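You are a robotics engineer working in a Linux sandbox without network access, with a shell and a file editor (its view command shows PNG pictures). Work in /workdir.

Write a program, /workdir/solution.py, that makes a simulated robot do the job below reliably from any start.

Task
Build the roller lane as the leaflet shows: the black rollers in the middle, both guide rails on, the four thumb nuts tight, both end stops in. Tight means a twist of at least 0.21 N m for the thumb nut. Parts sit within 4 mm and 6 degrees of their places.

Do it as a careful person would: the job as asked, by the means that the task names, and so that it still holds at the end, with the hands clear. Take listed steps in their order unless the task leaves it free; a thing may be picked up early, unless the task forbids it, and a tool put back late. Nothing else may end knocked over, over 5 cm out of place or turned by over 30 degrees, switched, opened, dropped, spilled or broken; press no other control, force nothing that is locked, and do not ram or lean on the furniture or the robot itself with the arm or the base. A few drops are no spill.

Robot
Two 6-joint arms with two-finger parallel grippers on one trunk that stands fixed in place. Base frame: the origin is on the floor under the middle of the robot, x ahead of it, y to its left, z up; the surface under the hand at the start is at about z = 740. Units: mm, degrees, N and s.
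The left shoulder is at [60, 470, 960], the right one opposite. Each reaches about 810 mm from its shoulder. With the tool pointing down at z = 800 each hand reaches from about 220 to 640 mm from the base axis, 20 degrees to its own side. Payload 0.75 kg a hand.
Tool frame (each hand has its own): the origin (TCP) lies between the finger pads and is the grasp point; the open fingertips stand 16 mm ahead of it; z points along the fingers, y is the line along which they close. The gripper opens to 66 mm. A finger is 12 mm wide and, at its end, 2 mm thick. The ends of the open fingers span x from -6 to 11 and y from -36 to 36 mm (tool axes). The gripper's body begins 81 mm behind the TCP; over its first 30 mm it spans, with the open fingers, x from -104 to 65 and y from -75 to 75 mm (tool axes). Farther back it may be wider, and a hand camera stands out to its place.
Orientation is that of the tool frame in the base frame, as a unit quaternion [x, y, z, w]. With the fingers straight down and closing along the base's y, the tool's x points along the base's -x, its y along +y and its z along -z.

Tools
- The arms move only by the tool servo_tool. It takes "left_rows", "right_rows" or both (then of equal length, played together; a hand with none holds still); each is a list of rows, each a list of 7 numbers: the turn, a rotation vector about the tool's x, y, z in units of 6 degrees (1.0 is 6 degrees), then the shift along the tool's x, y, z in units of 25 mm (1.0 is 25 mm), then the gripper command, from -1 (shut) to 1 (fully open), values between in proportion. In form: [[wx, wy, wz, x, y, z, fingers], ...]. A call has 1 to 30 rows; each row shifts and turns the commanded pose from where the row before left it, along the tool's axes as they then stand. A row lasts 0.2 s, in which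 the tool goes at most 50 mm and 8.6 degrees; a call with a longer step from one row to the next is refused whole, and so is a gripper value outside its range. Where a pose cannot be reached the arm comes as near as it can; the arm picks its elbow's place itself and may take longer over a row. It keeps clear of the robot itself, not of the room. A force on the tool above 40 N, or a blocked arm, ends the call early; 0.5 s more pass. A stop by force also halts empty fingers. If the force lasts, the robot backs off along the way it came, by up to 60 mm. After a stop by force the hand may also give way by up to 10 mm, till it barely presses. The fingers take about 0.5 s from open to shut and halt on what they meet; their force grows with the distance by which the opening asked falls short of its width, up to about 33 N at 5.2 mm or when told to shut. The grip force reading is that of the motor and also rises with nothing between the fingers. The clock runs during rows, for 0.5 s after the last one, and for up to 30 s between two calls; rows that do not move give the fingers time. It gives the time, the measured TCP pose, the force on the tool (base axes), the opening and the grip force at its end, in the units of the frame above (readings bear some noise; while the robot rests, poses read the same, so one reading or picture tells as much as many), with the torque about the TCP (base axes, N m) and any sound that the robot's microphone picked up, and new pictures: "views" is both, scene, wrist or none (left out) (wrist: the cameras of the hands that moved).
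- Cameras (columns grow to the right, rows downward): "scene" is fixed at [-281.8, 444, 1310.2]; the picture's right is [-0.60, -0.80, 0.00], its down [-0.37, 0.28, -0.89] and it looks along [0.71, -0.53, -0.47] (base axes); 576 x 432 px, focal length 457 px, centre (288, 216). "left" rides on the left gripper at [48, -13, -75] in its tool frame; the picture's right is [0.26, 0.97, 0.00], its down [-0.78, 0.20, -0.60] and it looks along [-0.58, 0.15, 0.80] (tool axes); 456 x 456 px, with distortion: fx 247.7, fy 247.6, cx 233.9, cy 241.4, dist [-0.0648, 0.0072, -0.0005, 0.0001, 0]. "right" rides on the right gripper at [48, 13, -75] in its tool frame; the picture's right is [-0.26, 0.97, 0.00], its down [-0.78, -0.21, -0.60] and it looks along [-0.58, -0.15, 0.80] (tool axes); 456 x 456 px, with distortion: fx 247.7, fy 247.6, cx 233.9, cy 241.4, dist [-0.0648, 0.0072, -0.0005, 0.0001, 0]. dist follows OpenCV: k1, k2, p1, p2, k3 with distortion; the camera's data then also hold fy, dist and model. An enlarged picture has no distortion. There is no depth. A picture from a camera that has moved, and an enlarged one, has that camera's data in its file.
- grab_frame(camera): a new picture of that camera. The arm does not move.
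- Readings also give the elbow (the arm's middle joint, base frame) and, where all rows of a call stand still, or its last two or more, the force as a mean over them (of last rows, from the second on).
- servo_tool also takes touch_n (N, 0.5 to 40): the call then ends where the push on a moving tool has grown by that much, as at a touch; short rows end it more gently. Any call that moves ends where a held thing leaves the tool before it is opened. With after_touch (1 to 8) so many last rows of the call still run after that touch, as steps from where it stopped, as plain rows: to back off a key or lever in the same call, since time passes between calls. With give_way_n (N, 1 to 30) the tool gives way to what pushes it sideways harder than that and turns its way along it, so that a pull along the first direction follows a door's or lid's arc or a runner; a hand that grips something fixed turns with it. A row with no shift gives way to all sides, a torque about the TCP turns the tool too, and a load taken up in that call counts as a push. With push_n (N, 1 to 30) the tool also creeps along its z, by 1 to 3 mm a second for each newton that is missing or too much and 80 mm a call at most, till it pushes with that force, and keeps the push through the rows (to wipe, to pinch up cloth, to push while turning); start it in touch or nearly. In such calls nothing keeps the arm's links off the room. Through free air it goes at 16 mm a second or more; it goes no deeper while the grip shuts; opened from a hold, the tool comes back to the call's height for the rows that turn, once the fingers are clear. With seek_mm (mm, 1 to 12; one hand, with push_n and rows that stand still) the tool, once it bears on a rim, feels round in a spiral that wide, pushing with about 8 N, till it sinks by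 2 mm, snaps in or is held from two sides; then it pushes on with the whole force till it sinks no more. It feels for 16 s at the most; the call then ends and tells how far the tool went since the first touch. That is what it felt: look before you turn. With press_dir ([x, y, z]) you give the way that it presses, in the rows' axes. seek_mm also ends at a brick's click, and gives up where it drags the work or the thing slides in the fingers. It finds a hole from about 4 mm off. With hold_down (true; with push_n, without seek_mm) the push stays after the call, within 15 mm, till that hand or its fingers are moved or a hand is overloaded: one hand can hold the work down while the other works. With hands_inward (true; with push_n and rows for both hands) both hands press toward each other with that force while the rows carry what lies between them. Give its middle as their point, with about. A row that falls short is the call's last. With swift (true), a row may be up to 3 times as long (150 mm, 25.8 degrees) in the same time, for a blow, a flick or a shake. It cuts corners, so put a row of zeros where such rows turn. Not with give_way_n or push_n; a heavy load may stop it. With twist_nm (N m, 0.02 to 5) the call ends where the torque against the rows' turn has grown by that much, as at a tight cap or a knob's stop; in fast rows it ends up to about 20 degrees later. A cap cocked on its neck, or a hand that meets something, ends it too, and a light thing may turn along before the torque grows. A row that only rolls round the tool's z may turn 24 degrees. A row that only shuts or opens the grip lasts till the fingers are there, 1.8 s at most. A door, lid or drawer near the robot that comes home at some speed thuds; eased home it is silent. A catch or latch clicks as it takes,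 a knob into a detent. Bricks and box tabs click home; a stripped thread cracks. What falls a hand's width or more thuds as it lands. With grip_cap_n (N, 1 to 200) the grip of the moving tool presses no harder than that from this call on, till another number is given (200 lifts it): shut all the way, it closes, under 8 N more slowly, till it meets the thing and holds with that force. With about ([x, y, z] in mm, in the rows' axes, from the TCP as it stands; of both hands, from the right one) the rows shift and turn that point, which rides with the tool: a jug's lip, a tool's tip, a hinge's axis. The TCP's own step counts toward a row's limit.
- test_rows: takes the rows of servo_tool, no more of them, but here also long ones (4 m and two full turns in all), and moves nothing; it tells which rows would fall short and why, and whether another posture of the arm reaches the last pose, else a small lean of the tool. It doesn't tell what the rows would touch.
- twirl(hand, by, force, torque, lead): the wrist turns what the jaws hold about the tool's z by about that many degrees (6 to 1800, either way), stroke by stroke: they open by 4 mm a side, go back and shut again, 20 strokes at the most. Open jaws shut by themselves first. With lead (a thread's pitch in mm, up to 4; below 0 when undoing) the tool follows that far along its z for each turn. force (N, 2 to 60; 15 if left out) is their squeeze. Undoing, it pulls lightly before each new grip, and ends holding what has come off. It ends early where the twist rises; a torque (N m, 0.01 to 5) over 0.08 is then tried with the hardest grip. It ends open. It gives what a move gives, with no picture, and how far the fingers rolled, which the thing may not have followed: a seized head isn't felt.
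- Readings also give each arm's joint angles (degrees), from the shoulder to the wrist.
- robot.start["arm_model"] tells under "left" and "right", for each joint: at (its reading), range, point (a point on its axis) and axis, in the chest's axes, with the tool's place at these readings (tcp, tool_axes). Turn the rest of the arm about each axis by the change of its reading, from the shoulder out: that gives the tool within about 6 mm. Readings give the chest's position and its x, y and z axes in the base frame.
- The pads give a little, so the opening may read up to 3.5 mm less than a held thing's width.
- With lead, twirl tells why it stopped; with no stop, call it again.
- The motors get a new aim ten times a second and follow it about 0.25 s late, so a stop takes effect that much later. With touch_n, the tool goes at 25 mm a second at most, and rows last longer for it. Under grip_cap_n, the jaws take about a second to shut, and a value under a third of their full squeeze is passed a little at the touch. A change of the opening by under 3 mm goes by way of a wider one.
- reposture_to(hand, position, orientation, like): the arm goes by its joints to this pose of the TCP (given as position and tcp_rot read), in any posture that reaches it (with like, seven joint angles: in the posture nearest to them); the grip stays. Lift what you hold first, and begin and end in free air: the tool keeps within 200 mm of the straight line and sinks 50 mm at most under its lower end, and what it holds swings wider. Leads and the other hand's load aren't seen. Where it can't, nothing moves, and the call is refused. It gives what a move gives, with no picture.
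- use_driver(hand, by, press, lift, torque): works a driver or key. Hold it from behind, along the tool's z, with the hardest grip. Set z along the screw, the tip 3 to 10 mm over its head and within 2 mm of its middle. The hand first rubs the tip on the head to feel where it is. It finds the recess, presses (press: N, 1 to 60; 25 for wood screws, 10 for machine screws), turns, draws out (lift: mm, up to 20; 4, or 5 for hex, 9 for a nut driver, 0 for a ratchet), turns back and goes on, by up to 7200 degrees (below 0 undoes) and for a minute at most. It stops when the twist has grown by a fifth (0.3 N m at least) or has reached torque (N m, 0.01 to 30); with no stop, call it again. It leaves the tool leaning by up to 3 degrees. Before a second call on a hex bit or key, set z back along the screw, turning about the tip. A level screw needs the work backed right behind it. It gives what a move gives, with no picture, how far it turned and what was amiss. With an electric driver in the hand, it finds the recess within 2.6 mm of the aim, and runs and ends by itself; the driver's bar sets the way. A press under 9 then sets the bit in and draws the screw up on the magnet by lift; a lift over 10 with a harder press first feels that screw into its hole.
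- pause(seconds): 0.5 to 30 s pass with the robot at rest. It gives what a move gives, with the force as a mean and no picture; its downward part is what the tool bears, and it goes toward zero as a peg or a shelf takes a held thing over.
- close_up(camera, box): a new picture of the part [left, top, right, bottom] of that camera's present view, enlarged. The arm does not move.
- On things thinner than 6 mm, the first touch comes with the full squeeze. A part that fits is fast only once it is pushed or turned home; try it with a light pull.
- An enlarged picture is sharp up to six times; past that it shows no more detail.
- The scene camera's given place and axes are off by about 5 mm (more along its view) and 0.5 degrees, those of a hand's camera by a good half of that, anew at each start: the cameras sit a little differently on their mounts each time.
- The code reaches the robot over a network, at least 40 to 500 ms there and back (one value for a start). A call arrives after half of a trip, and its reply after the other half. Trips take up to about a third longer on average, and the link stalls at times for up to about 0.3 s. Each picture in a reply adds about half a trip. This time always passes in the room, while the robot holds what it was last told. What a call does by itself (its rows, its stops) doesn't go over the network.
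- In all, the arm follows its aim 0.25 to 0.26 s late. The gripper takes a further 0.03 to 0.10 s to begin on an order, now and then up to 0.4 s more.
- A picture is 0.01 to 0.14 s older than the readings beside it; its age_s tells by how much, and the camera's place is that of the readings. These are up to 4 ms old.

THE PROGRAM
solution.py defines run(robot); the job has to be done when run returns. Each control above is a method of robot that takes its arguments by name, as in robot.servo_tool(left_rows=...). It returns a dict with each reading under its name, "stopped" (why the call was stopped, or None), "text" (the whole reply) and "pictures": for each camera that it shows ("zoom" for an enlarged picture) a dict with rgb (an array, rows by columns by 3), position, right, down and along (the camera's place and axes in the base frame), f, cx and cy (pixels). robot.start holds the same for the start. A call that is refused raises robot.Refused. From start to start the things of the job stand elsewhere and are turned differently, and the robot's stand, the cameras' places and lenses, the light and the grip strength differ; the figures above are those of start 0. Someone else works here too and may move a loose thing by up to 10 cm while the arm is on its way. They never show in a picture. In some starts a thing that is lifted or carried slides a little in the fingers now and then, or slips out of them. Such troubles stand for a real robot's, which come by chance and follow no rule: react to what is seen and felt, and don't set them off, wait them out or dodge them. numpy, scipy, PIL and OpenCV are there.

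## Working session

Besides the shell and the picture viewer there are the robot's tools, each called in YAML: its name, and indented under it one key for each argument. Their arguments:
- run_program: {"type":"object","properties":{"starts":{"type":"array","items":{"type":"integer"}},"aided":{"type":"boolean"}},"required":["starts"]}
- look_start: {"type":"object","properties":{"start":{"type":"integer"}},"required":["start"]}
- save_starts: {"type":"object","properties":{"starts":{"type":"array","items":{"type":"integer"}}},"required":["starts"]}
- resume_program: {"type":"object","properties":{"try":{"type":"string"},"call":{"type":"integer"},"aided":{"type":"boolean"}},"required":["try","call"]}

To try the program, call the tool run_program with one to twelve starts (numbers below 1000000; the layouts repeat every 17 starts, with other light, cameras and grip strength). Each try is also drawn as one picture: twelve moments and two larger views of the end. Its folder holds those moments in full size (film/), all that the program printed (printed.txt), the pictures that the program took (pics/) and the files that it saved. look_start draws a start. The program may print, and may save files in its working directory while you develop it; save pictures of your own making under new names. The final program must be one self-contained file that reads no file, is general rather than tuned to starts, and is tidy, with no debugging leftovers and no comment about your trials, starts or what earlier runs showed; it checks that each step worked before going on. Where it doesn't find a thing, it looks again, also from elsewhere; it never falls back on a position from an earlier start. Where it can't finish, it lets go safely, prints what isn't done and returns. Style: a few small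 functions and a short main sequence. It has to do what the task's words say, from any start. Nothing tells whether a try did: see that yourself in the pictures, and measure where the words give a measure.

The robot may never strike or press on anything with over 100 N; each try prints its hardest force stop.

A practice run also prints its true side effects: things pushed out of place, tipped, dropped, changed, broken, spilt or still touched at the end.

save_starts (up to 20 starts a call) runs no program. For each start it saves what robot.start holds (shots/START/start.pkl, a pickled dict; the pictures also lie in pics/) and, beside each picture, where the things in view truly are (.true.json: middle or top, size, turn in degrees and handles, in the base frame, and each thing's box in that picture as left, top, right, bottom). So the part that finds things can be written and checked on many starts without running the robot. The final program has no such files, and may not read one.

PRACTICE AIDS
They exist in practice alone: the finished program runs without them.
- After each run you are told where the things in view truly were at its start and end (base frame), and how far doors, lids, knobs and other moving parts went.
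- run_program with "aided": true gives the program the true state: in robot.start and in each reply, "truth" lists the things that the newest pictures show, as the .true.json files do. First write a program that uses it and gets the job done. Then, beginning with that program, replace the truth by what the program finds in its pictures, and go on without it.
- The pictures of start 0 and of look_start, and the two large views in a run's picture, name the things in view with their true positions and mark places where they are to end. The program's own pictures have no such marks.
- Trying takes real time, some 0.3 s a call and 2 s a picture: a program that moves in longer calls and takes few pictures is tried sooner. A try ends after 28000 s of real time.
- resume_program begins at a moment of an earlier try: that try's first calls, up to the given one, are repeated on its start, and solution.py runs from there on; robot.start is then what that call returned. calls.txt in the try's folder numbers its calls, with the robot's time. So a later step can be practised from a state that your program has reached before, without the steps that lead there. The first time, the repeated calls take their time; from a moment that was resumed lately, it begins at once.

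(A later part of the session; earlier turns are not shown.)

```bash
cd /workdir && cat src/h_hand.py src/i_carry.py
```

```text
# ---------------------------------------------------------------- grips and seats

def spun(axis, angles, cost=0.0, about=(0, 0, 0)):
    """Turns of a part about an axis through a point, each with what it costs."""
    return [(cost * abs(a), pose(about) @ pose(rotation=turn(axis, a)) @ pose(np.negative(about))) for a in angles]


def combined(first, second):
    return [(a + b, s @ t) for a, s in first for b, t in second]


def grips_along(places, height, leans, far, steep):
    grips = [((x / far) ** 2 + (lean / steep) ** 2, grip([x, 0, height], lean)) for x in places for lean in leans]
    return sorted(grips, key=lambda g: g[0])


class Kind:
    """How one kind of part is handled: its grips, the turns that leave it the same, and the points that must fit."""

    def __init__(self, thickness, opening, grips, turns, points, rocking=((0.0, pose()),)):
        self.thickness, self.opening, self.grips, self.turns = thickness, opening, grips, turns
        self.points, self.picks = np.array(points, float), combined(turns, rocking)


FLIPS = spun(Z, (0, 180))
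ROLLER = Kind(2 * ROLLER_RADIUS, OPEN, grips_along((0, -15, -30), 0, (-15, 0, 12, 24, 36, 45), 25, 40),
              combined(FLIPS, spun(X, range(-48, 49, 8), 1 / 60)), [(-BAR_X, 0, 0), (BAR_X, 0, 0)])
KINDS = {"steel": ROLLER, "black": ROLLER,
         "rail": Kind(5, 22, grips_along((0, -30, 30, -55, -75, -90, -99), 26, (-25, -12, 0, 15, 30, 40, 48), 60, 60), FLIPS,
                      [(-STUD_Y, 0, 0), (STUD_Y, 0, 0)], spun(X, (0, 7, -7, 14, -14), .12, (0, 0, 26))),
         "stop": Kind(4, 22, grips_along((0, -30, 30, -60), 66, (-15, 0, 15, 30, 45), 70, 60), FLIPS,
                      [(-80, 0, 25), (80, 0, 25)], spun(X, (0, 3, -3, 6, -6), .3, (0, 0, 66))),
         "nut": Kind(2 * NUT_RADIUS, 40, [((lean / 60) ** 2, grip([0, 0, 12 + lean / 14], lean)) for lean in (0, 15, 25, 35, 42, 48, 54)],
                     spun(Z, range(0, 360, 15)), [(0, 0, 0)])}


class Seat:
    """A place for a part, in lane axes. The part comes to it from hover, meets its rim and is in at depth, all above it."""

    def __init__(self, name, kind, local, rim=0.0, hover=22.0, depth=1.0, turns=None, grips=None, giver=None):
        self.name, self.kind, self.local, self.rim, self.hover, self.depth = name, kind, local, rim, hover, depth
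        self.turns, self.grips, self.giver = turns or KINDS[kind].turns, grips or KINDS[kind].grips, giver


def rail_turns():
    """A rail also goes over its studs while it is rolled onto one edge of its foot."""
    rolled = spun(X, [0] + [s * a for a in (5, 9, 12, 14, 16, 17, 18, 19, 20, 22) for s in (1, -1)], 1 / 7, (0, 0, RAIL_FOOT / 2))
    return combined(FLIPS, [(cost ** 2, shifted(t, 12 * abs(t[2, 1]) * Z)) for cost, t in rolled])


ROLLER_SEATS = [Seat(f"{kind} roller {k + 1}", kind, pose([0, NOTCHES[k], AXLE_Z]), 10, 42)
                for k, kind in enumerate(("steel", "black", "black", "steel"))]
RAIL_SEATS = [Seat(f"{row} guide rail", "rail", pose([x, 0, BAR_TOP], ALONG), 21, 40, turns=rail_turns())
              for row, x in (("far", BAR_X), ("near", -BAR_X))]
NUT_SEATS = [Seat(f"{row} {side} thumb nut", "nut", pose([x, y, BAR_TOP + RAIL_FOOT]), 16.5, 32, 9.5)
             for side, y in (("right", -STUD_Y), ("left", STUD_Y)) for row, x in (("far", BAR_X), ("near", -BAR_X))]
STOP_SEATS = [Seat(f"{side} end stop", "stop", pose([0, y, STOP_Z]), 48, 62) for side, y in (("left", SLOT_Y), ("right", -SLOT_Y))]
SEATS = ROLLER_SEATS + RAIL_SEATS + NUT_SEATS + STOP_SEATS


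def spare_seats(cell, part):
    """Free places in which a part can be left for a while."""
    kind, frame = part.kind, cell.frame.pose
    if kind in ("nut", "rail"):
        spots = [(x, y) for x in (-165, -210) for y in range(-400, 201, 50)] + [(0, -205), (0, 205)]
        others = Hull(corners_of(*((b.solids, b.pose) for b in [cell.frame, cell.stands] + cell.parts if b is not part)))
        places = [pose([x, y, 0], ALONG) for x, y in spots]
        rooms = [Hull(corners_of((SHAPES[kind], frame @ place))).distances(others, frame[:3, :3]).min() for place in places]
        return [Seat("table", kind, place, turns=[(cost + max(45 - room, 0) / 20, t) for cost, t in KINDS[kind].turns])
                for place, room in zip(places, rooms) if room > 18]
    if kind == "stop":
        seats = [Seat("holder", kind, place, 16, 32) for place in HOLDER]
    else:
        seats = [Seat("notch", kind, seat.local, seat.rim, seat.hover) for seat in ROLLER_SEATS]
        seats += [Seat("rack", kind, place, 6, 35) for place in RACK]
    return [s for s in seats if all(gap(frame @ s.local, p.pose)[0] > 30 for p in cell.parts if not p.parent or p.parent is cell.frame)]


def meetings(cell, part):
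    """Where a hand can hold out a roller or an end stop by one end, for the other hand to take."""
    if part.kind in ("nut", "rail"):
        return []
    height, grips = (66, (-30, -60)) if part.kind == "stop" else (0, (-15, -30))
    middle = apply(inv(cell.frame.pose), cell.left.shoulder / 2 + cell.right.shoulder / 2)
    seats = []
    for x in middle[0] + np.array([265, 320, 375]):
        turns = [(cost + max(TABLE_EDGE + 90 - x, 0) / 60, t) for cost, t in spun(X, (0, 15, -15), .02, height * Z)]
        seats += [Seat("hand", part.kind, pose([x, middle[1], 165 - height], turn(Z, -90 * arm.side)), hover=0, turns=turns,
                       grips=grips_along(grips, height, (36, 45), 50, 100), giver=arm) for arm in cell.arms if not arm.other.held]
    return seats if all(gap(cell.frame.pose @ s.local, part.pose)[0] > 35 for s in seats) else []


# ---------------------------------------------------------------- choosing a move

class Move:
    """An arm takes a part with a grip and sets it in a seat; first and last are the part's turns at both ends."""

    def __init__(self, cost=np.inf, arm=None, part=None, seat=None, hold=None, first=None, last=None):
        self.cost, self.arm, self.part, self.seat, self.hold, self.first, self.last = cost, arm, part, seat, hold, first, last

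    def __lt__(self, other):
        return self.cost < other.cost


def easiest(arm, hold, where, turns, rise, obstacles, width, limit, *load):
    """Among the turns of a part at a place, the one in which the arm holds it best, and its cost."""
    options = []
    for cost, t in turns:
        tool = where @ t @ hold
        if cost < limit:
            cost += arm.strain(tool, *load)
        if cost < limit:
            options.append((cost + arm.strain(shifted(tool, rise * Z), *load) / 2, len(options), t, tool))
    for cost, _, t, tool in sorted(o for o in options if o[0] < limit):
        room = min(arm.clearance(shifted(tool, up * way_out(tool)), obstacles, width) for up in (0, 15))
        if room > 1.5:
            return cost + max(5 - room, 0) / 4, t
    return np.inf, None


def choose(arm, part, seat, source=None, limit=np.inf):
    """The cheapest way for an arm to bring a part, from where it is or from a source, into a seat."""
    cell, kind, mass, best = arm.cell, KINDS[part.kind], MASSES[part.kind], Move(limit)
    held = arm.held is part and source is None
    at_seat = cell.obstacles(arm, [part], with_other=False)
    at_source = cell.obstacles(arm, [part], with_other=arm.other.held is part and source is None)
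    for cost, hold in [(0.0, inv(part.local))] if held else seat.grips:
        cost += cell.whim()
        more, last = easiest(arm, hold, cell.frame.pose @ seat.local, seat.turns, seat.hover, at_seat,
                             kind.thickness + 10, best.cost - cost, mass)
        cost, first = cost + more, None
        if not held and cost < best.cost:
            more, first = easiest(arm, hold, part.pose if source is None else source, kind.picks, 35, at_source,
                                  kind.opening, best.cost - cost, mass, LIFTS)
            cost += more
        best = min(best, Move(cost, arm, part, seat, hold, first, last))
    return best if best.arm else Move()


def cheapest(cell, parts, seat, limit=np.inf):
    best = Move(limit)
    for part in parts:
        for arm in cell.arms:
            if arm.held in (None, part) and seat.giver in (None, arm):
                best = min(best, choose(arm, part, seat, limit=best.cost))
    return best if best.arm else Move()


def plan(cell, seat, first=()):
    """The next move toward filling a seat: into it, or to a place where the part can be taken anew."""
    parts = [p for p in cell.parts if p.kind == seat.kind and p not in cell.built.values()]
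    parts = [p for p in parts if p in (cell.left.held, cell.right.held)] or first or parts
    if not parts:
        raise Trouble(f"no part is known for the {seat.name}")
    best = cheapest(cell, parts, seat)
    for detour, stages in ((1.5, meetings), (2.5, spare_seats)):
        onward = [(choose(arm, parts[0], seat, cell.frame.pose @ stage.local, best.cost - detour), stage)
                  for stage in stages(cell, parts[0]) for arm in cell.arms if arm is not stage.giver and best.cost > detour]
        for later, stage in sorted((o for o in onward if o[0].arm), key=lambda o: o[0].cost):
            move = cheapest(cell, parts, stage, best.cost - detour - later.cost)
            move.cost += detour + later.cost
            best = min(best, move)
    if best.arm is None:
        raise Trouble(f"no hand can bring a part to the place of the {seat.name}")
    return best


# ---------------------------------------------------------------- taking and placing

def holds(arm, part):
    return abs(arm.opening - KINDS[part.kind].thickness) < 4.5 and arm.opening > 1.5


def slide(arm, goal, width=None, step=6.0):
    """Moves a tool along a straight line near things."""
    if arm.play(arm.line(goal, step), width):
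        raise Trouble(f"the {arm.name} hand was stopped")


def let_go(arm):
    """Opens the fingers a little and draws them off."""
    arm.held = None
    arm.relax()
    arm.set_fingers(min(arm.opening + 12, OPEN))
    slide(arm, shifted(arm.pose, 35 * way_out(arm.pose)))


def sight(arm, part):
    """Looks from close by whether a part, and what lies round it, still are where they were."""
    cell, believed, count = arm.cell, part.pose, len(arm.cell.parts)
    if part is arm.other.held:
        there = locate(cell, close_looks(arm, part), part, (3, .5, 3, 1.5, 4, 1))
    else:
        near = [p for p in cell.on(None) if p is not part
                and np.linalg.norm(np.vstack(corners_of((p.solids, p.pose))) - part.position, axis=1).min() < 130]
        edges = confirm(cell, [cell.picture(arm)], [part] + near)
        if part.kind == "rail" and part in cell.parts and gap(believed, part.pose)[0] > 3:
            cell.forget(part)
        show(edges, "pick")  #dbg
        trace("sight", part.kind, to_twist(inv(believed) @ part.pose), agreement(edges, part), error_of(cell, part))  #dbg
        there = len(cell.parts) == count
    if not there:
        raise Trouble("things are not where they were")


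def take(move):
    """Grips a part, from the table or from the other hand, and lifts it."""
    arm, part, kind = move.arm, move.part, KINDS[move.part.kind]
    tool = lambda up: shifted(part.pose @ move.first @ move.hold, up * way_out(part.pose @ move.first @ move.hold))
    if arm.other.held is not part:
        park(arm.other)
    arm.width = OPEN
    travel(arm, next((tool(up) for up in (65, 50) if arm.strain(tool(up)) < np.inf), tool(35)))
    sight(arm, part)
    slide(arm, tool(28), kind.opening, 8)
    arm.settle(tool(28), 1.5)
    sight(arm, part)
    slide(arm, tool(4), step=5)
    arm.correct(arm.goal, [PAD])
    slide(arm, tool(0))
    arm.settle(tool(0))
    if np.linalg.norm(arm.miss(tool(0), [PAD])) > 4:
        raise Trouble(f"the fingers do not get down to the {part.kind}")
    arm.set_fingers(0)
    trace("gripped", part.kind, to_twist(inv(tool(0)) @ arm.pose), arm.opening)  #dbg
    if not holds(arm, part):
        arm.cell.forget(part)
        raise Trouble(f"the fingers missed the {part.kind}")
    up = shifted(tool(0), 35 * Z)
    slid = to_twist(move.hold @ inv(arm.pose) @ part.pose @ move.first) * [1, 0, 1, 0, 1, 0]
    part.local, part.parent, arm.held = inv(move.hold) @ from_twist(slid), arm.tool, part
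    if arm.other.held is part:
        let_go(arm.other)
        park(arm.other)
    else:
        slide(arm, up, step=5)


def wiggle(arm, points, radius):
    """Joint steps that take the points round a small circle, and swing a long part to and fro."""
    arms = apply(arm.pose, points)
    across = cross(Z, arms - arms.mean(0)) / max(np.ptp(arms, axis=0).max() / 2, 1)
    return [arm.steps(points, radius * (np.cos(a) * X + np.sin(a) * Y + np.sin(1.5 * a) * across), shoulder_cost=30)
            for a in np.arange(16) * np.pi / 4]


def lower(arm, seat, where, press=8.0):
    """Lowers the held part straight into a seat, feeling round where it rests on the rim. Tells whether it went in."""
    part = arm.held
    goal, points = where @ inv(part.local), apply(part.local, KINDS[part.kind].points)
    height = lambda: -arm.miss(goal, points)[:, 2].mean()
    level = (apply(arm.goal, points) - apply(goal, points))[:, 2].mean()
    lag, waits, stalls = 0.0, 0, 0
    while height() > seat.depth + 2.5 * (stalls > 0):
        before, off = height(), np.linalg.norm(arm.miss(goal, points)[:, :2], axis=1).max()
        free = before > seat.rim - 2.5
        arm.correct(shifted(goal, before * Z), points, .6 if free else .45, 0 if free else .8, shoulder_cost=15)
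        if before > seat.rim + 2:
            lag = min(before - level, 20)
        if seat.rim + 1 < before < seat.rim + 6 and off > (.8 if seat.kind in ("nut", "rail") else 1.4) and waits < 5:
            waits += 1
        else:
            level = max(level - np.clip((before - seat.rim - 4) / 2, 2.5, 6), before - lag - press)
        q = arm.angles(shifted(goal, level * Z))
        path = [q + step for step in wiggle(arm, points, .7 + .3 * stalls)] if stalls else []
        if stalls > 7 or arm.play(path + [q]) or not holds(arm, part) or off > 12:
            return False
        pressing = before - lag - level > press - .5
        stalls = stalls + 1 if pressing and before - height() < .7 else 0
        trace("   down %.1f h %.1f lag %.1f stalls %d" % (level, height(), lag, stalls), arm.miss(goal, points)[:, :2].ravel())  #dbg
    return True


def misfit(part, where, seat):
    """How far a part is from sitting in a seat: sideways and in height (mm), and in tilt (degrees)."""
    points = KINDS[part.kind].points
    miss = min((apply(part.pose, points) - apply(where @ t, points) for _, t in FLIPS), key=np.linalg.norm)
    along = abs(part.pose[:3, 0] @ where[:3, 0]) if part.kind in ("steel", "black") else part.pose[2, 2]
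    tilt = np.degrees(np.arccos(np.clip(along, -1, 1)))
    return np.linalg.norm(miss[:, :2], axis=1).max(), miss[:, 2].max() - seat.depth, tilt


def sits(part, where, seat):
    sideways, high, tilt = misfit(part, where, seat)
    return sideways < 4.5 and high < 2 and tilt < 5.5


def claim(cell):
    """Counts as built the parts that sit in their seats."""
    for seat in SEATS:
        for part in cell.on(None) + cell.on(cell.frame):
            if seat not in cell.built and part.kind == seat.kind and sits(part, cell.frame.pose @ seat.local, seat):
                part.put(part.pose, cell.frame, part.cov)
                cell.built[seat] = part


def place(move):
    """Sets the held part in its seat, lets go and looks whether it sits there."""
    arm, part, seat, cell = move.arm, move.part, move.seat, move.arm.cell
    home = cell.frame.pose @ seat.local
    where = home @ move.last
    hover = lambda: shifted(where, seat.hover * Z) @ inv(part.local)
    park(arm.other)
    travel(arm, hover())
    if seat.hover == 0:
        return
    look_at(arm.other, apply(shifted(where, seat.rim * Z), KINDS[part.kind].points) - 6 * X)
    if not locate(cell, close_looks(arm, part), part, (3, .5, 3, 1.5, 4, 1)):
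        raise Trouble(f"the {part.kind} is not seen in the fingers")
    trace("in hand", error_of(cell, part))  #dbg
    if arm.strain(hover()) + arm.strain(where @ inv(part.local)) == np.inf:
        return
    slide(arm, hover())
    if not lower(arm, seat, where):
        raise Trouble(f"the {part.kind} does not go in")
    part.put(shifted(home, (seat.depth - 1) * Z) @ min((t for _, t in KINDS[part.kind].turns), key=lambda t: gap(t, move.last)[1]), None, part.cov)
    let_go(arm)
    for _ in range(3):
        if not locate(cell, close_looks(arm, part), part, (1.5, 1.5, 3, 4, 2, .7)):
            cell.forget(part)
            raise Trouble(f"the {part.kind} did not stay where it was put")
        trace("PLACED", seat.name, misfit(part, home, seat), error_of(cell, part))  #dbg
        if seat.name == "table" or sits(part, home, seat):
            return claim(cell)
        cell.call("pause", seconds=10)
    raise Trouble(f"the {part.kind} does not sit right")


def carry_out(move):
    trace("MOVE", move.arm.name, move.part.kind, move.part.position, "->", move.seat.name, move.seat.local[:3, 3], "cost", move.cost, "grip", move.hold[0, 3], np.degrees(np.arcsin(move.hold[0, 2])), "tilt", np.degrees(np.arccos(move.last[2, 2])), "call", move.arm.cell.n)  #dbg
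    if move.arm.held is not move.part:
        take(move)
    place(move)


def put_aside(cell, part):
    """Brings a part to the handiest free place."""
    best = Move()
    for spare in spare_seats(cell, part):
        best = min(best, cheapest(cell, [part], spare, best.cost))
    if best.arm is None:
        raise Trouble(f"there is no place to leave the {part.kind}")
    carry_out(best)
```

```bash
cd /workdir && cat src/j_nut.py src/k_main.py dev/tools.py
```

```text
# ---------------------------------------------------------------- turning a nut

TIGHT = .21


class Wrench:
    """A hand that turns a nut on its stud, stroke by stroke, by orbiting round it."""

    def __init__(self, arm, home, hold):
        self.arm, self.home, self.hold = arm, home, hold
        self.first, self.length = self.widest_arc()

    def pose(self, height, angle):
        return shifted(self.home, height * Z) @ pose(rotation=turn(Z, angle)) @ self.hold

    def widest_arc(self, step=5):
        """The first angle and the length of the best stroke."""
        arm, costs = self.arm, []
        nuts = [p for p in arm.cell.parts if gap(p.pose, self.home)[0] < 20]
        obstacles = arm.cell.obstacles(arm, nuts, with_other=False)
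        for angle in range(0, 360, step):
            low, high = self.pose(0, angle), self.pose(14, angle)
            cost = max(arm.strain(low), arm.strain(high))
            costs.append(cost if cost < 1.2 and arm.clearance(low, obstacles, KINDS["nut"].opening) > 1 else np.inf)
        for count in range(130 // step, 3, -1):
            sums = sum(np.roll(costs, k) for k in range(count + 1))
            if sums.min() < np.inf:
                return step * int(sums.argmin()), step * count
        return 0, 0

    def stroke(self, height, length, width=0.0, halting=False):
        """Grips the nut, turns it clockwise, lets go and swings back. Returns the twists at its halts and at its end."""
        arm, first, wide = self.arm, self.first - (self.length - length) / 2, KINDS["nut"].opening
        angles = np.linspace(first, first - length, int(length / 7.5) + 2)
        path = [arm.angles(self.pose(max(height - PITCH * (first - a) / 360, 0), a)) for a in angles]
        start, again = self.pose(max(height, 0), first), self.pose(max(height - PITCH * length / 360, 0), first)
        if np.linalg.norm(arm.miss(start, [PAD])) > 2.2 or gap(arm.goal, start)[1] > 3:
            slide(arm, start, wide)
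            arm.settle(start, 2.2, tries=4)
        twists = []
        for leg in [path[:1] * 3 + path[1:2]] + [[q] for q in path[2:]] if halting else [path[:1] * 3 + path[1:]]:
            if arm.play(leg, width) or abs(arm.opening - max(width, KINDS["nut"].thickness)) > 4.5:
                raise Trouble("the fingers lost the nut")
            twists.append(arm.torque[2])
        gripped, twist = arm.opening, max(twists)  #dbg
        if halting: trace("   halts", width, twists)  #dbg
        trace("   stroke h %.1f len %d op %.1f twist %.2f lag %.1f" % (height, length, gripped, twist, to_twist(self.pose(height, first - length) @ inv(arm.pose))[5]), arm.miss(self.pose(max(height, 0), first - length), [PAD])[0])  #dbg
        if arm.play(path[-1:] * 3 + path[-2:0:-1] + [arm.angles(again)], wide):
            raise Trouble("the fingers caught on the nut")
        arm.correct(again, [PAD], .5, shoulder_cost=2.5)
        return twists

    def run_down(self, height):
        """Turns the nut down from a height, at last in short strokes. Tells whether it then resists as a tight one does."""
        short, twist, firm = min(44, self.length), 0, 0
        while height > -.3 and (height > .7 or twist < 2 * TIGHT):
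            length = self.length if height > .7 else short
            twist = self.stroke(height, length)[0]
            height -= PITCH * length / 360
        friction = np.mean(self.stroke(height, short, KINDS["nut"].opening, halting=True))
        for _ in range(8):
            firm = firm + 1 if max(self.stroke(height, short, halting=True)) - friction > TIGHT else 0
            if firm == 2:
                return True
        return False

    def inspect(self, nut):
        """Looks, from just above it, how high the nut is over its seat."""
        arm, above = self.arm, self.pose(nut.position[2] - self.home[2, 3] + 22, self.first - self.length / 2)
        if gap(arm.goal, above)[0] < 40:
            slide(arm, shifted(arm.goal, (above[2, 3] - arm.goal[2, 3]) * Z))
        else:
            travel(arm, above)
        if not locate(arm.cell, close_looks(arm, nut, helped=False), nut, (.5, .5, 3, .5, .5, .1)):
            arm.cell.forget(nut)
            raise Trouble("the nut is not seen on its stud")
        height = nut.position[2] - self.home[2, 3]
        trace("HEIGHT", height, error_of(arm.cell, nut))  #dbg
        nut.put(shifted(self.home, max(height, 0) * Z), nut.parent, nut.cov)
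        return height


def tighten(cell, seat):
    """Runs a nut down its stud till it sits on the rail and resists with the twist that is asked for."""
    nut, home = cell.built[seat], cell.frame.pose @ seat.local
    options = [(Wrench(arm, home, hold), cost) for arm in cell.arms for cost, hold in KINDS["nut"].grips]
    wrench = max(options, key=lambda o: o[0].length * (1 - cell.whim() / 2) - 15 * o[1])[0]
    if not wrench.length:
        raise Trouble(f"no hand can turn the {seat.name}")
    trace("WRENCH", wrench.arm.name, wrench.first, wrench.length, np.degrees(np.arcsin(wrench.hold[0, 2])), "call", cell.n)  #dbg
    park(wrench.arm.other)
    wrench.arm.width = KINDS["nut"].opening
    height = wrench.inspect(nut)
    slide(wrench.arm, wrench.pose(height + 22, wrench.first))
    resists = wrench.run_down(height)
    nut.put(home, nut.parent, nut.cov)
    if wrench.inspect(nut) > 1.3 or not resists:
        raise Trouble(f"the {seat.name} is not tight yet")
    cell.tight.add(seat)


# ---------------------------------------------------------------- the job

def recover(cell):
    """Draws the hands away from the work, and finds again what was lost."""
    for arm in cell.arms:
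        if arm.held and not holds(arm, arm.held):
            cell.forget(arm.held)
            arm.held = None
        if arm.clearance(arm.pose, cell.obstacles(arm), load=arm.held) < 12:
            if arm.held:
                arm.play(arm.line(shifted(arm.pose, 40 * Z), 5))
            else:
                let_go(arm)
    if cell.missing():
        survey(cell)
        claim(cell)


def insist(cell, step, *arguments):
    """Does a step, recovering and trying again for as long as that gets the job on."""
    cell.setbacks, most = 0, cell.progress
    while True:
        try:
            if cell.setbacks:
                recover(cell)
            return step(cell, *arguments)
        except Trouble as trouble:
            trace("TROUBLE", trouble, "call", cell.n)  #dbg
            cell.setbacks, most = 1 + cell.setbacks * (cell.progress <= most), max(most, cell.progress)
            if cell.setbacks > 7:
                raise


def empty_hands(cell, but=None):
    """Puts down what the hands hold, but for one kind of part."""
    for arm in cell.arms:
        if arm.held and arm.held.kind != but:
            put_aside(cell, arm.held)


def in_the_way(cell, seat):
    """The loose parts that lie in a seat or, for a roller's seat, anywhere in the frame."""
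    inside = [box((-60, 60), (-165, 165), (0, 30), "table")] * (seat in ROLLER_SEATS)
    room = Hull(corners_of((SHAPES[seat.kind], cell.frame.pose @ seat.local), (inside, cell.frame.pose)))
    return [p for p in cell.on(None) if Hull(corners_of((p.solids, p.pose))).distances(room, p.pose[:3, :3]).min() < 0]


def fill(cell, seat):
    """Brings a part into a seat, in as many moves as that takes."""
    for _ in range(8):
        if seat in cell.built:
            return
        blocking = in_the_way(cell, seat)
        empty_hands(cell, but=None if blocking else seat.kind)
        fitting = [p for p in blocking if p.kind == seat.kind][:1]
        if len(blocking) > len(fitting):
            put_aside(cell, next(p for p in blocking if p not in fitting))
        else:
            carry_out(plan(cell, seat, fitting))
    raise Trouble(f"the {seat.name} does not get to its place")


def review(cell, seats):
    """Looks from above whether the parts of a step all still sit in their seats."""
    for arm in cell.arms:
        look_at(arm, apply(cell.frame.pose, [[0, arm.side * 120, BAR_TOP]]), 300, 55)
    edges = confirm(cell, [cell.picture(arm) for arm in cell.arms], [cell.built[seat] for seat in seats])
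    show(edges, "review")  #dbg
    for seat in seats:
        trace("REVIEW", seat.name, seat in cell.built and [misfit(cell.built[seat], cell.frame.pose @ seat.local, seat), agreement(edges, cell.built[seat])])  #dbg
        if seat in cell.built and not sits(cell.built[seat], cell.frame.pose @ seat.local, seat):
            cell.forget(cell.built[seat])
    if any(seat not in cell.built for seat in seats):
        raise Trouble(f"a {seats[0].kind} has left its place")


def complete(cell, seats):
    """Does one step of the leaflet."""
    for seat in seats:
        fill(cell, seat)
        if seat in NUT_SEATS and seat not in cell.tight:
            tighten(cell, seat)
    if seats is not NUT_SEATS:
        review(cell, seats)


def withdraw(cell):
    """Puts down what the hands still hold, and takes them clear."""
    empty_hands(cell)
    for arm in cell.arms:
        park(arm)


def build(cell):
    find_station(cell)
    sort_rollers(cell)
    insist(cell, survey)
    for seats in (ROLLER_SEATS, RAIL_SEATS, NUT_SEATS, STOP_SEATS):
        insist(cell, complete, seats)


def run(robot):
    cell = Cell(robot)
    for stage in (build, lambda cell: insist(cell, withdraw)):
        try:
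            stage(cell)
        except Trouble as trouble:
            print("Stopped:", trouble)
    undone = [seat.name for seat in SEATS if seat not in cell.built or (seat in NUT_SEATS and seat not in cell.tight)]
    print("Not done: " + ", ".join(undone) if undone else "The roller lane is built.")

import pickle, time, os
np.set_printoptions(precision=2, suppress=True, linewidth=170)
LOG=[]
def dump(): pickle.dump(LOG,open('log.pkl','wb'))
def down(yaw=0,lean=(0,0)):
    return Rotation.from_rotvec(np.radians([lean[1],-lean[0],0])).as_matrix()@turn(Z,yaw)@np.diag([-1.,1,-1])
def draw(e,scale=1.0,text=None):
    im=cv2.resize(e.picture.raw.astype(np.uint8),None,fx=scale,fy=scale,interpolation=cv2.INTER_CUBIC)
    err=e.error() if hasattr(e,'found') else np.zeros(len(e.pixels)); q=getattr(e,'quality',np.ones(len(err)))
    for p,r,w in zip(e.pixels,err,q):
        c=(0,255,0) if w>.3 and abs(r)<1 else (255,160,0) if w>.3 else (255,0,255)
        cv2.circle(im,tuple(np.round(((p+.5)*scale-.5)*8).astype(int)),8,c,-1,cv2.LINE_AA,3)
    if text: cv2.putText(im,text,(3,14),0,.45,(0,255,255),1,cv2.LINE_AA)
    return im
def sheet(ims,name,cols=4):
    h=max(i.shape[0] for i in ims); w=max(i.shape[1] for i in ims)
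    W=np.zeros((h*((len(ims)+cols-1)//cols),w*cols,3),np.uint8)
    for j,i in enumerate(ims): W[j//cols*h:j//cols*h+i.shape[0],j%cols*w:j%cols*w+i.shape[1]]=i
    cv2.imwrite(name,W[:,:,::-1])
def campose(c):
    R=np.c_[c['right'],c['down'],c['along']]; u,_,v=np.linalg.svd(R); return pose(c['position'],u@v)

SHEET=[]; NOW=[0]
def show(edges,tag):
    for k,e in enumerate(edges): cv2.imwrite('ov_%04d_%d.jpg'%(NOW[0],k),draw(e,text=tag+' %.2f %d'%agreement([e])+' #%d'%NOW[0])[:,:,::-1],[cv2.IMWRITE_JPEG_QUALITY,88])
def trace(*a):
    def f(x):
        if isinstance(x,(list,tuple)): return '['+' '.join(f(y) for y in x)+']'
        if isinstance(x,(float,np.floating)): return '%.2f'%x
        return str(x)
    with open('trace.txt','a') as o: print(*map(f,a),file=o)
def truth_of(cell,name,near):
    name={'steel':'roller','black':'roller'}.get(name,name)
    T=[t for t in getattr(cell,'last_truth',[]) if name in t['name']]
    if not T: return None
    t=min(T,key=lambda t:np.linalg.norm(np.array(t['centre'])-near)); return t['centre'],t['yaw'],t.get('tilt')
_call=Cell.call
def call(self,tool,**a):
    r=_call(self,tool,**a); self.n=NOW[0]=getattr(self,'n',0)+1
    if r.get('truth') and r.get('pictures'):
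        if getattr(self,'truth_n',-9)!=self.n-1: self.last_truth=[]
        self.last_truth=self.last_truth+r['truth']; self.truth_n=self.n
    self.last=r
    if 'left_position' in r:
        LOG.append(dict(n=self.n,tool=tool,t=r.get('t'),stopped=r.get('stopped'),args={k:v for k,v in a.items() if 'rows' not in k},
            **{x.name:dict(rows=len(a.get(x.name+'_rows',[])),c=joints(x.shoulder,x.command),way=x.way.copy(),q=x.q.copy(),qi=joints(x.shoulder,x.read),target=x.target.copy(),F=x.force.copy(),M=x.torque.copy(),
               held=x.held.kind if x.held else None,op=x.opening,width=x.width,pose=x.pose.copy(),shoulder=x.shoulder) for x in self.arms}))
    if r.get('stopped'): trace('   STOP',self.n,tool,r['stopped'])
    if 'out of reach' in r.get('text','') or 'fall short' in r.get('text',''): trace('   REACH',self.n,tool,[l[:300] for l in r['text'].split('\n') if 'out of reach' in l or 'fall short' in l])
    odd=[l[:200] for l in r.get('text','').split('\n') if l and not l.startswith(('t:','left_','right_','chest','left joints','right joints','truth')) and tool in ('servo_tool','pause') and not r.get('stopped')]
    if odd: trace('   TEXT',self.n,odd)
    return r
Cell.call=call
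def save_sheets():
    for k,i in enumerate(SHEET): cv2.imwrite(f'ov_{k:03d}.jpg',i[:,:,::-1],[cv2.IMWRITE_JPEG_QUALITY,88])
Cell.n=0
def error_of(cell,part):
    """estimate minus truth of the part's centre, lane offset removed"""
    if not getattr(cell,'last_truth',None): return ''
    c=apply(part.pose,{'rail':[0,0,18],'stop':[0,0,41.5],'nut':[0,0,9.4]}.get(part.kind,[0,0,0]))
    T=cell.robot.start['truth']; R=[t for t in T if 'roller' in t['name']]
    r1=min(R,key=lambda t:t['centre'][0])['centre']; C=np.array([r1[0]+167,r1[1]-335,740.])
    c=apply(inv(cell.frame.pose),c)+C; t=truth_of(cell,part.kind,c)
    return '' if t is None else ['err',c-t[0],'true',np.array(t[0])-C,t[1],t[2]]
def report(cell):
    for p in cell.on(None): trace('   know',p.kind,apply(inv(cell.frame.pose),p.position),to_twist(p.pose)[3:],error_of(cell,p))
_run=run
def run(robot):
    t=time.process_time(); pickle.dump(robot.start,open('start.pkl','wb'))
    try: _run(robot)
    except Exception:
        import traceback; trace('CRASH',traceback.format_exc()); print('CRASH')
    finally: dump(); trace('END calls',NOW[0],'cpu',time.process_time()-t,'MB',__import__('resource').getrusage(0).ru_maxrss//1024); save_sheets()

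def state_of(cell):
    names={id(cell.frame):'frame',id(cell.left.tool):'left',id(cell.right.tool):'right'}
    return dict(frame=cell.frame.local.copy(),scene=(cell.scene_camera.local.copy(),cell.scene_camera.cov),
        arms={a.name:dict(tool=a.tool.local.copy(),cov=a.tool.cov.copy(),camera=a.camera.local.copy(),opening=a.opening,q=a.q.copy(),read=a.read.copy(),mean=a.slack.mean.copy(),scov=a.slack.cov.copy(),held=cell.parts.index(a.held) if a.held in cell.parts else None) for a in cell.arms},
        parts=[(p.kind,p.local.copy(),names.get(id(p.parent)),p.cov) for p in cell.parts],built={s.name:cell.parts.index(p) for s,p in cell.built.items()})
def snap(cell,pictures,part,tag,**more):
    who=lambda p:'scene' if p.camera is cell.scene_camera else 'left' if p.camera is cell.left.camera else 'right'
    pics=[dict(who=who(p),png=cv2.imencode('.png',p.raw.astype(np.uint8))[1],f=p.scale[0],fy=p.scale[1],cx=p.centre[0]+PIXEL_MIDDLE,cy=p.centre[1]+PIXEL_MIDDLE,dist=p.dist) for p in pictures]
    T=cell.robot.start.get('truth')
    pickle.dump(dict(state=state_of(cell),pics=pics,part=cell.parts.index(part) if part in cell.parts else None,truth=getattr(cell,'last_truth',None),start_truth=T,**more),open('snap_%04d_%s.pkl'%(cell.n,tag),'wb'))
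_locate=locate
def locate(cell,pictures,part,doubt,*a,**k):
    snap(cell,pictures,part,'locate',doubt=doubt); return _locate(cell,pictures,part,doubt,*a,**k)
_confirm=confirm
def confirm(cell,pictures,parts,*a,**k):
    snap(cell,pictures,parts[0] if parts else None,'confirm',parts=[cell.parts.index(p) for p in parts]); return _confirm(cell,pictures,parts,*a,**k)
```

```bash
cd /workdir && cat dev/an_drift.py dev/unsnap.py dev/t_all.py dev/t_loc.py dev/resume.py dev/x_droop.py dev/fake.py dev/ed.py; ls runs | tail -20; cp -r src src_025
```

```text
import pickle,numpy as np,sys
sys.path.insert(0,'/workdir'); import lib as S
np.set_printoptions(precision=1,suppress=True,linewidth=200)
for run in sys.argv[1:]:
    L=pickle.load(open(f'/workdir/runs/{run}/log.pkl','rb'))
    for side in ('left','right'):
        out=[]
        for l in L:
            r=l[side]
            if l['tool']=='servo_tool' and r['rows']>=8 and r['op']>60:
                e=r['c']-S.lead(r['shoulder'],r['q'],r['way'],0)
                a,b=S.links(r['shoulder'],r['q'])[0],S.links(r['shoulder'],e)[0]
                out.append((l['n'],*(a[:3,3]-b[:3,3]),*np.degrees(S.cv2.Rodrigues(a[:3,:3]@b[:3,:3].T)[0][:,0])))
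        out=np.array(out); print(run,side)
        for k in range(0,1200,100):
            m=(out[:,0]>=k)&(out[:,0]<k+100)
            if m.any(): print('  ',k,m.sum(),np.median(out[m,1:],axis=0),end=' |')
        print()
import sys,pickle,os; os.environ['OMP_NUM_THREADS']='1'; sys.path.insert(0,'/workdir')
import numpy as np,cv2,lib as S
S.trace=S.show=S.snap=lambda *a,**k:None
class Stub:
    start=pickle.load(open('/workdir/shots/0/start.pkl','rb'))
def load(f):
    d=pickle.load(open(f,'rb')); st=d['state']; r=Stub(); r.start=dict(Stub.start,truth=d['start_truth']); cell=S.Cell(r); cell.last_truth=d['truth']
    cell.frame.local=st['frame']; cell.scene_camera.local,cell.scene_camera.cov=st['scene']
    par={'frame':cell.frame,'left':cell.left.tool,'right':cell.right.tool,None:None}
    for k,l,p,c in st['parts']: cell.parts.append(S.Body(S.SHAPES[k],l,par[p],c,k))
    for a in cell.arms:
        s=st['arms'][a.name]; a.tool.local,a.tool.cov,a.camera.local,a.opening,a.q,a.read=s['tool'],s['cov'],s['camera'],s['opening'],s['q'],s['read']
        a.slack.mean,a.slack.cov,a.slack.at=s['mean'],s['scov'],s['read']; a.held=None if s['held'] is None else cell.parts[s['held']]; a.target=a.aim=a.q; a.width=a.opening
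        for side,fg in zip((-1,1),a.fingers): fg.local=S.pose([0,side*a.opening/2,0])
        a.limbs.solids=[S.Solid(*e,'hand',sharp=False) for e in S.limb_ends(a.shoulder,a.q)]
    cell.built={s:cell.parts[st['built'][s.name]] for s in S.SEATS if s.name in st['built']}
    cams={'scene':cell.scene_camera,'left':cell.left.camera,'right':cell.right.camera}
    pics=[S.Picture(dict(p,rgb=cv2.imdecode(p['png'],1)),cams[p['who']]) for p in d['pics']]
    return cell,pics,(None if d['part'] is None else cell.parts[d['part']]),d
from unsnap import *
import time,glob
kinds=sys.argv[1].split(',')
for f in sorted(sum((glob.glob('/workdir/runs/'+g) for g in sys.argv[2:]),[])):
    cell,pics,part,d=load(f)
    if part is None or part.kind not in kinds or ('parts' in d and len(pics)>1): continue
    S.SHEET.clear(); b=part.pose; t=time.time()
    ok=S.locate(cell,pics,part,d['doubt']) if 'doubt' in d else (S.confirm(cell,pics,[part]) and part in cell.parts)
    e=[S.Edges(p,[x for x in cell.bodies() if x is not p.camera.parent],[part]) for p in pics]
    for x in e: x.match(2.5)
    er=S.error_of(cell,part)
    print(f[14:].replace('_start','s').replace('/snap','')[:-8],part.kind,'held' if part.parent in (cell.left.tool,cell.right.tool) else '    ',int(bool(ok)),S.to_twist(S.inv(b)@part.pose).round(1),'%.2f/%d'%S.agreement(e,part),er[1] if er else '','%.0fs'%(time.time()-t),flush=True)
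from unsnap import *
import time
ims=[]
for f in sys.argv[1:]:
    cell,pics,part,d=load('/workdir/runs/'+f); S.SHEET.clear(); b=part.pose; t=time.time()
    ok=S.locate(cell,pics,part,d['doubt']) if 'doubt' in d else S.confirm(cell,pics,[part])
    e=[S.Edges(p,[x for x in cell.bodies() if x is not p.camera.parent],[cell.frame,part]+cell.left.fingers+cell.right.fingers) for p in pics]
    for x in e: x.match(2.5)
    print(f,bool(ok),S.to_twist(S.inv(b)@part.pose),[np.round(S.agreement([x],part),2) for x in e],S.error_of(cell,part),'%.1fs'%(time.time()-t))
    ims+=[S.draw(x) for x in e]
S.sheet(ims,'/tmp/m.png',3)

def restore(robot,run,n,tag='locate'):
    """Cell as it was at a snapshot of an earlier try (for resume_program)."""
    d=pickle.load(open('/workdir/runs/%s/snap_%04d_%s.pkl'%(run,n,tag),'rb')); st=d['state']
    s=int(run.split('start')[1]); now=robot.start
    first=pickle.load(open('/workdir/runs/%s/start.pkl'%run,'rb')); first['truth']=d['start_truth']
    class R:
        start=first; Refused=robot.Refused
        def __getattr__(self,k): return getattr(robot,k)
    cell=Cell(R()); cell.last_truth=d['truth']
    cell.frame.local=st['frame']; cell.scene_camera.local,cell.scene_camera.cov=st['scene']
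    par={'frame':cell.frame,'left':cell.left.tool,'right':cell.right.tool,None:None}
    for k,l,p,c in st['parts']: cell.parts.append(Body(SHAPES[k],l,par[p],c,k))
    for a in cell.arms:
        s=st['arms'][a.name]; a.camera.local=s['camera']
        a.slack.mean,a.slack.cov,a.slack.at=s['mean'],s['scov'],s['read']; a.held=None if s['held'] is None else cell.parts[s['held']]
    cell.built={s:cell.parts[st['built'][s.name]] for s in SEATS if s.name in st['built']}
    cell.call('pause',seconds=.5)
    for a in cell.arms: a.width=0 if a.held else a.opening; a.anchor()
    return cell

def run(robot):
    cell=restore(robot,'025_start110',393,'confirm'); arm=cell.right
    part=min((p for p in cell.parts if p.kind=='rail'),key=lambda p:np.linalg.norm(p.position-arm.pose[:3,3]))
    def tilt():
        cell.picture(arm); T=[t for t in cell.last['truth'] if 'rail' in t['name']]
        t=min(T,key=lambda t:np.linalg.norm(np.array(t['centre'])-part.position)); return t['centre'][2],t['tilt']
    first=FLIPS[0][1] if (inv(part.pose)@arm.pose)[0,3]<0 else FLIPS[1][1]
    try:
      for x,z,lean in ((-90,26,48),(-90,26,40),(-90,18,40),(-90,18,48),(-99,15,40),(-90,15,30),(-75,26,40),(-75,18,40),(-60,26,40),(-99,15,48)):
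        tool=lambda up:shifted(part.pose@first@grip([x,0,z],lean),up*Z)
        slide(arm,tool(34),22); confirm(cell,[cell.picture(arm)],[part]); arm.settle(tool(34),1.5); slide(arm,tool(0)); arm.settle(tool(0))
        arm.set_fingers(0); op,ff=arm.opening,cell.last['right_finger_force']; arm.held=None
        slide(arm,tool(55),step=5); a=tilt(); cell.call('pause',seconds=8); b=tilt()
        for k in range(2): arm.play([arm.angles(tool(h)) for h in (55,80,55,80,55,55)])
        c=tilt()
        print((x,z,lean),'op',op,ff,'lifted',a,'8 s',b,'shaken',c)
        slide(arm,tool(-2),step=5); arm.set_fingers(22); slide(arm,tool(34))
    except Exception:
        import traceback; print(traceback.format_exc())
# kinematic stand-in robot, for catching plain errors before a real run
import sys,pickle,json,numpy as np,importlib.util,os
os.environ['OMP_NUM_THREADS']='1'
spec=importlib.util.spec_from_file_location('sol','/workdir/solution.py'); S=importlib.util.module_from_spec(spec); spec.loader.exec_module(S)
S.lead=lambda *a:np.zeros(6); S.holds=lambda *a:True
def find_station(cell):
    truth=cell.robot.start['truth']; pose,turn,Z=S.pose,S.turn,S.Z
    r1=min((t for t in truth if 'roller' in t['name']),key=lambda t:t['centre'][0])['centre']
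    cell.frame.local=pose([r1[0]+167,r1[1]-335,740.])
    for t in truth:
        c=np.array(t['centre']); R=turn(Z,t['yaw']); n=t['name']
        if 'roller' in n: k,T=('steel' if 'steel' in n else 'black'),pose(c,turn(Z,90))
        elif 'rail' in n: k,T='rail',pose(c-[0,0,18],R)
        elif 'stop' in n: k,T='stop',pose(c-[0,0,41],turn(Z,90))
        elif 'nut' in n: k,T='nut',pose(c-[0,0,9],R)
        else: continue
        cell.add(k,T,None if k in ('nut','rail') else cell.frame)
    for a in cell.arms: S.park(a)
    for arm in cell.arms:
        S.look_at(arm, S.apply(cell.frame.pose, [[0, arm.side * 110, 60]]), 330,65); S.park(arm)
S.find_station=find_station; S.sort_rollers=lambda c:None
S.confirm=lambda *a:[]; S.locate=lambda *a:True; S.sight=lambda *a:None; S.show=lambda *a:None; S.agreement=lambda *a:(1,99); S.error_of=lambda *a:''
def stroke(w,h,l,width=0,halting=False):
    arm=w.arm; S.slide(arm,w.pose(max(h,0),w.first)); w.n=getattr(w,'n',0)+1; return [.1 if h>0 or width else .5]
S.Wrench.stroke=stroke
class Fake:
    class Refused(Exception): pass
    def __init__(s,n):
        s.start=pickle.load(open(f'/workdir/shots/{n}/start.pkl','rb')); T={}
        for c in ('scene','left','right'):
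            for t in json.load(open(f'/workdir/shots/{n}/pics/000_{c}.true.json'))['things']: T[(t['name'],tuple(t['centre']))]=t
        s.start['truth']=list(T.values()); s.n=0
        s.T={h:S.pose(s.start[h+'_position'],S.Rotation.from_quat(s.start[h+'_tcp_rot']).as_matrix()) for h in('left','right')}; s.op={'left':66,'right':66}
    def reply(s):
        r={'stopped':None,'text':''}; s.n+=1
        for h,sg in(('left',1),('right',-1)):
            q=S.joints(np.array([60,470.*sg,960]),s.T[h])*[-sg,1,1,-sg,1,-sg]; held=getattr(CELL[0],h).held if CELL else None
            r.update({h+'_position':s.T[h][:3,3].copy(),h+'_tcp_rot':S.Rotation.from_matrix(s.T[h][:3,:3]).as_quat(),h+'_joint angles':np.insert(q,2,0),h+'_opening':max(s.op[h],S.KINDS[held.kind].thickness if held else 0),h+'_wrist_force':[0,0,0],h+'_ft_torque':[0,0,0],h+'_finger_force':0})
        return r
    def servo_tool(s,**a):
        for h in('left','right'):
            R=a.get(h+'_rows',[]); assert len(R)<=30
            for r in R:
                assert np.linalg.norm(r[:3])*6<=8.6 and np.linalg.norm(r[3:6])*25<=50,r
                s.T[h]=s.T[h]@S.from_twist(np.r_[np.array(r[3:6])*25,np.array(r[:3])*6]); s.op[h]=33*(r[6]+1)
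        return s.reply()
    def test_rows(s,**a): return {'stopped':None,'text':'every row is in reach'}
    def twirl(s,**a): return s.reply()
    reposture_to=twirl
    pause=twirl
    def grab_frame(s,camera,**a):
        d=dict(s.start['pictures'][camera]); return {'stopped':None,'text':'','pictures':{camera:d,'zoom':d}}
    close_up=grab_frame
CELL=[]; init=S.Cell.__init__
def i2(s,r): CELL.clear(); init(s,r); CELL.append(s)
S.Cell.__init__=i2
if __name__=='__main__':
    for n in sys.argv[1:]:
        os.makedirs(f'/tmp/fake/{n}',exist_ok=True); os.chdir(f'/tmp/fake/{n}'); open('trace.txt','w')
        f=Fake(int(n)); print(n,end=' '); S.run(f); sys.stdout.flush()
import os
def sub(p,a,b):
    p='/workdir/src/'+[f for f in sorted(os.listdir('/workdir/src')) if f.startswith(p)][0]
    s=open(p).read(); assert s.count(a)==1,(p,a,s.count(a)); open(p,'w').write(s.replace(a,b))
023_start1
023_start10
023_start13
023_start2
024_start2
025_start102
025_start103
025_start104
025_start105
025_start107
025_start109
025_start110
025_start112
025_start114
025_start115
025_start116
025_start117
026_start0
027_start0
028_start110
```

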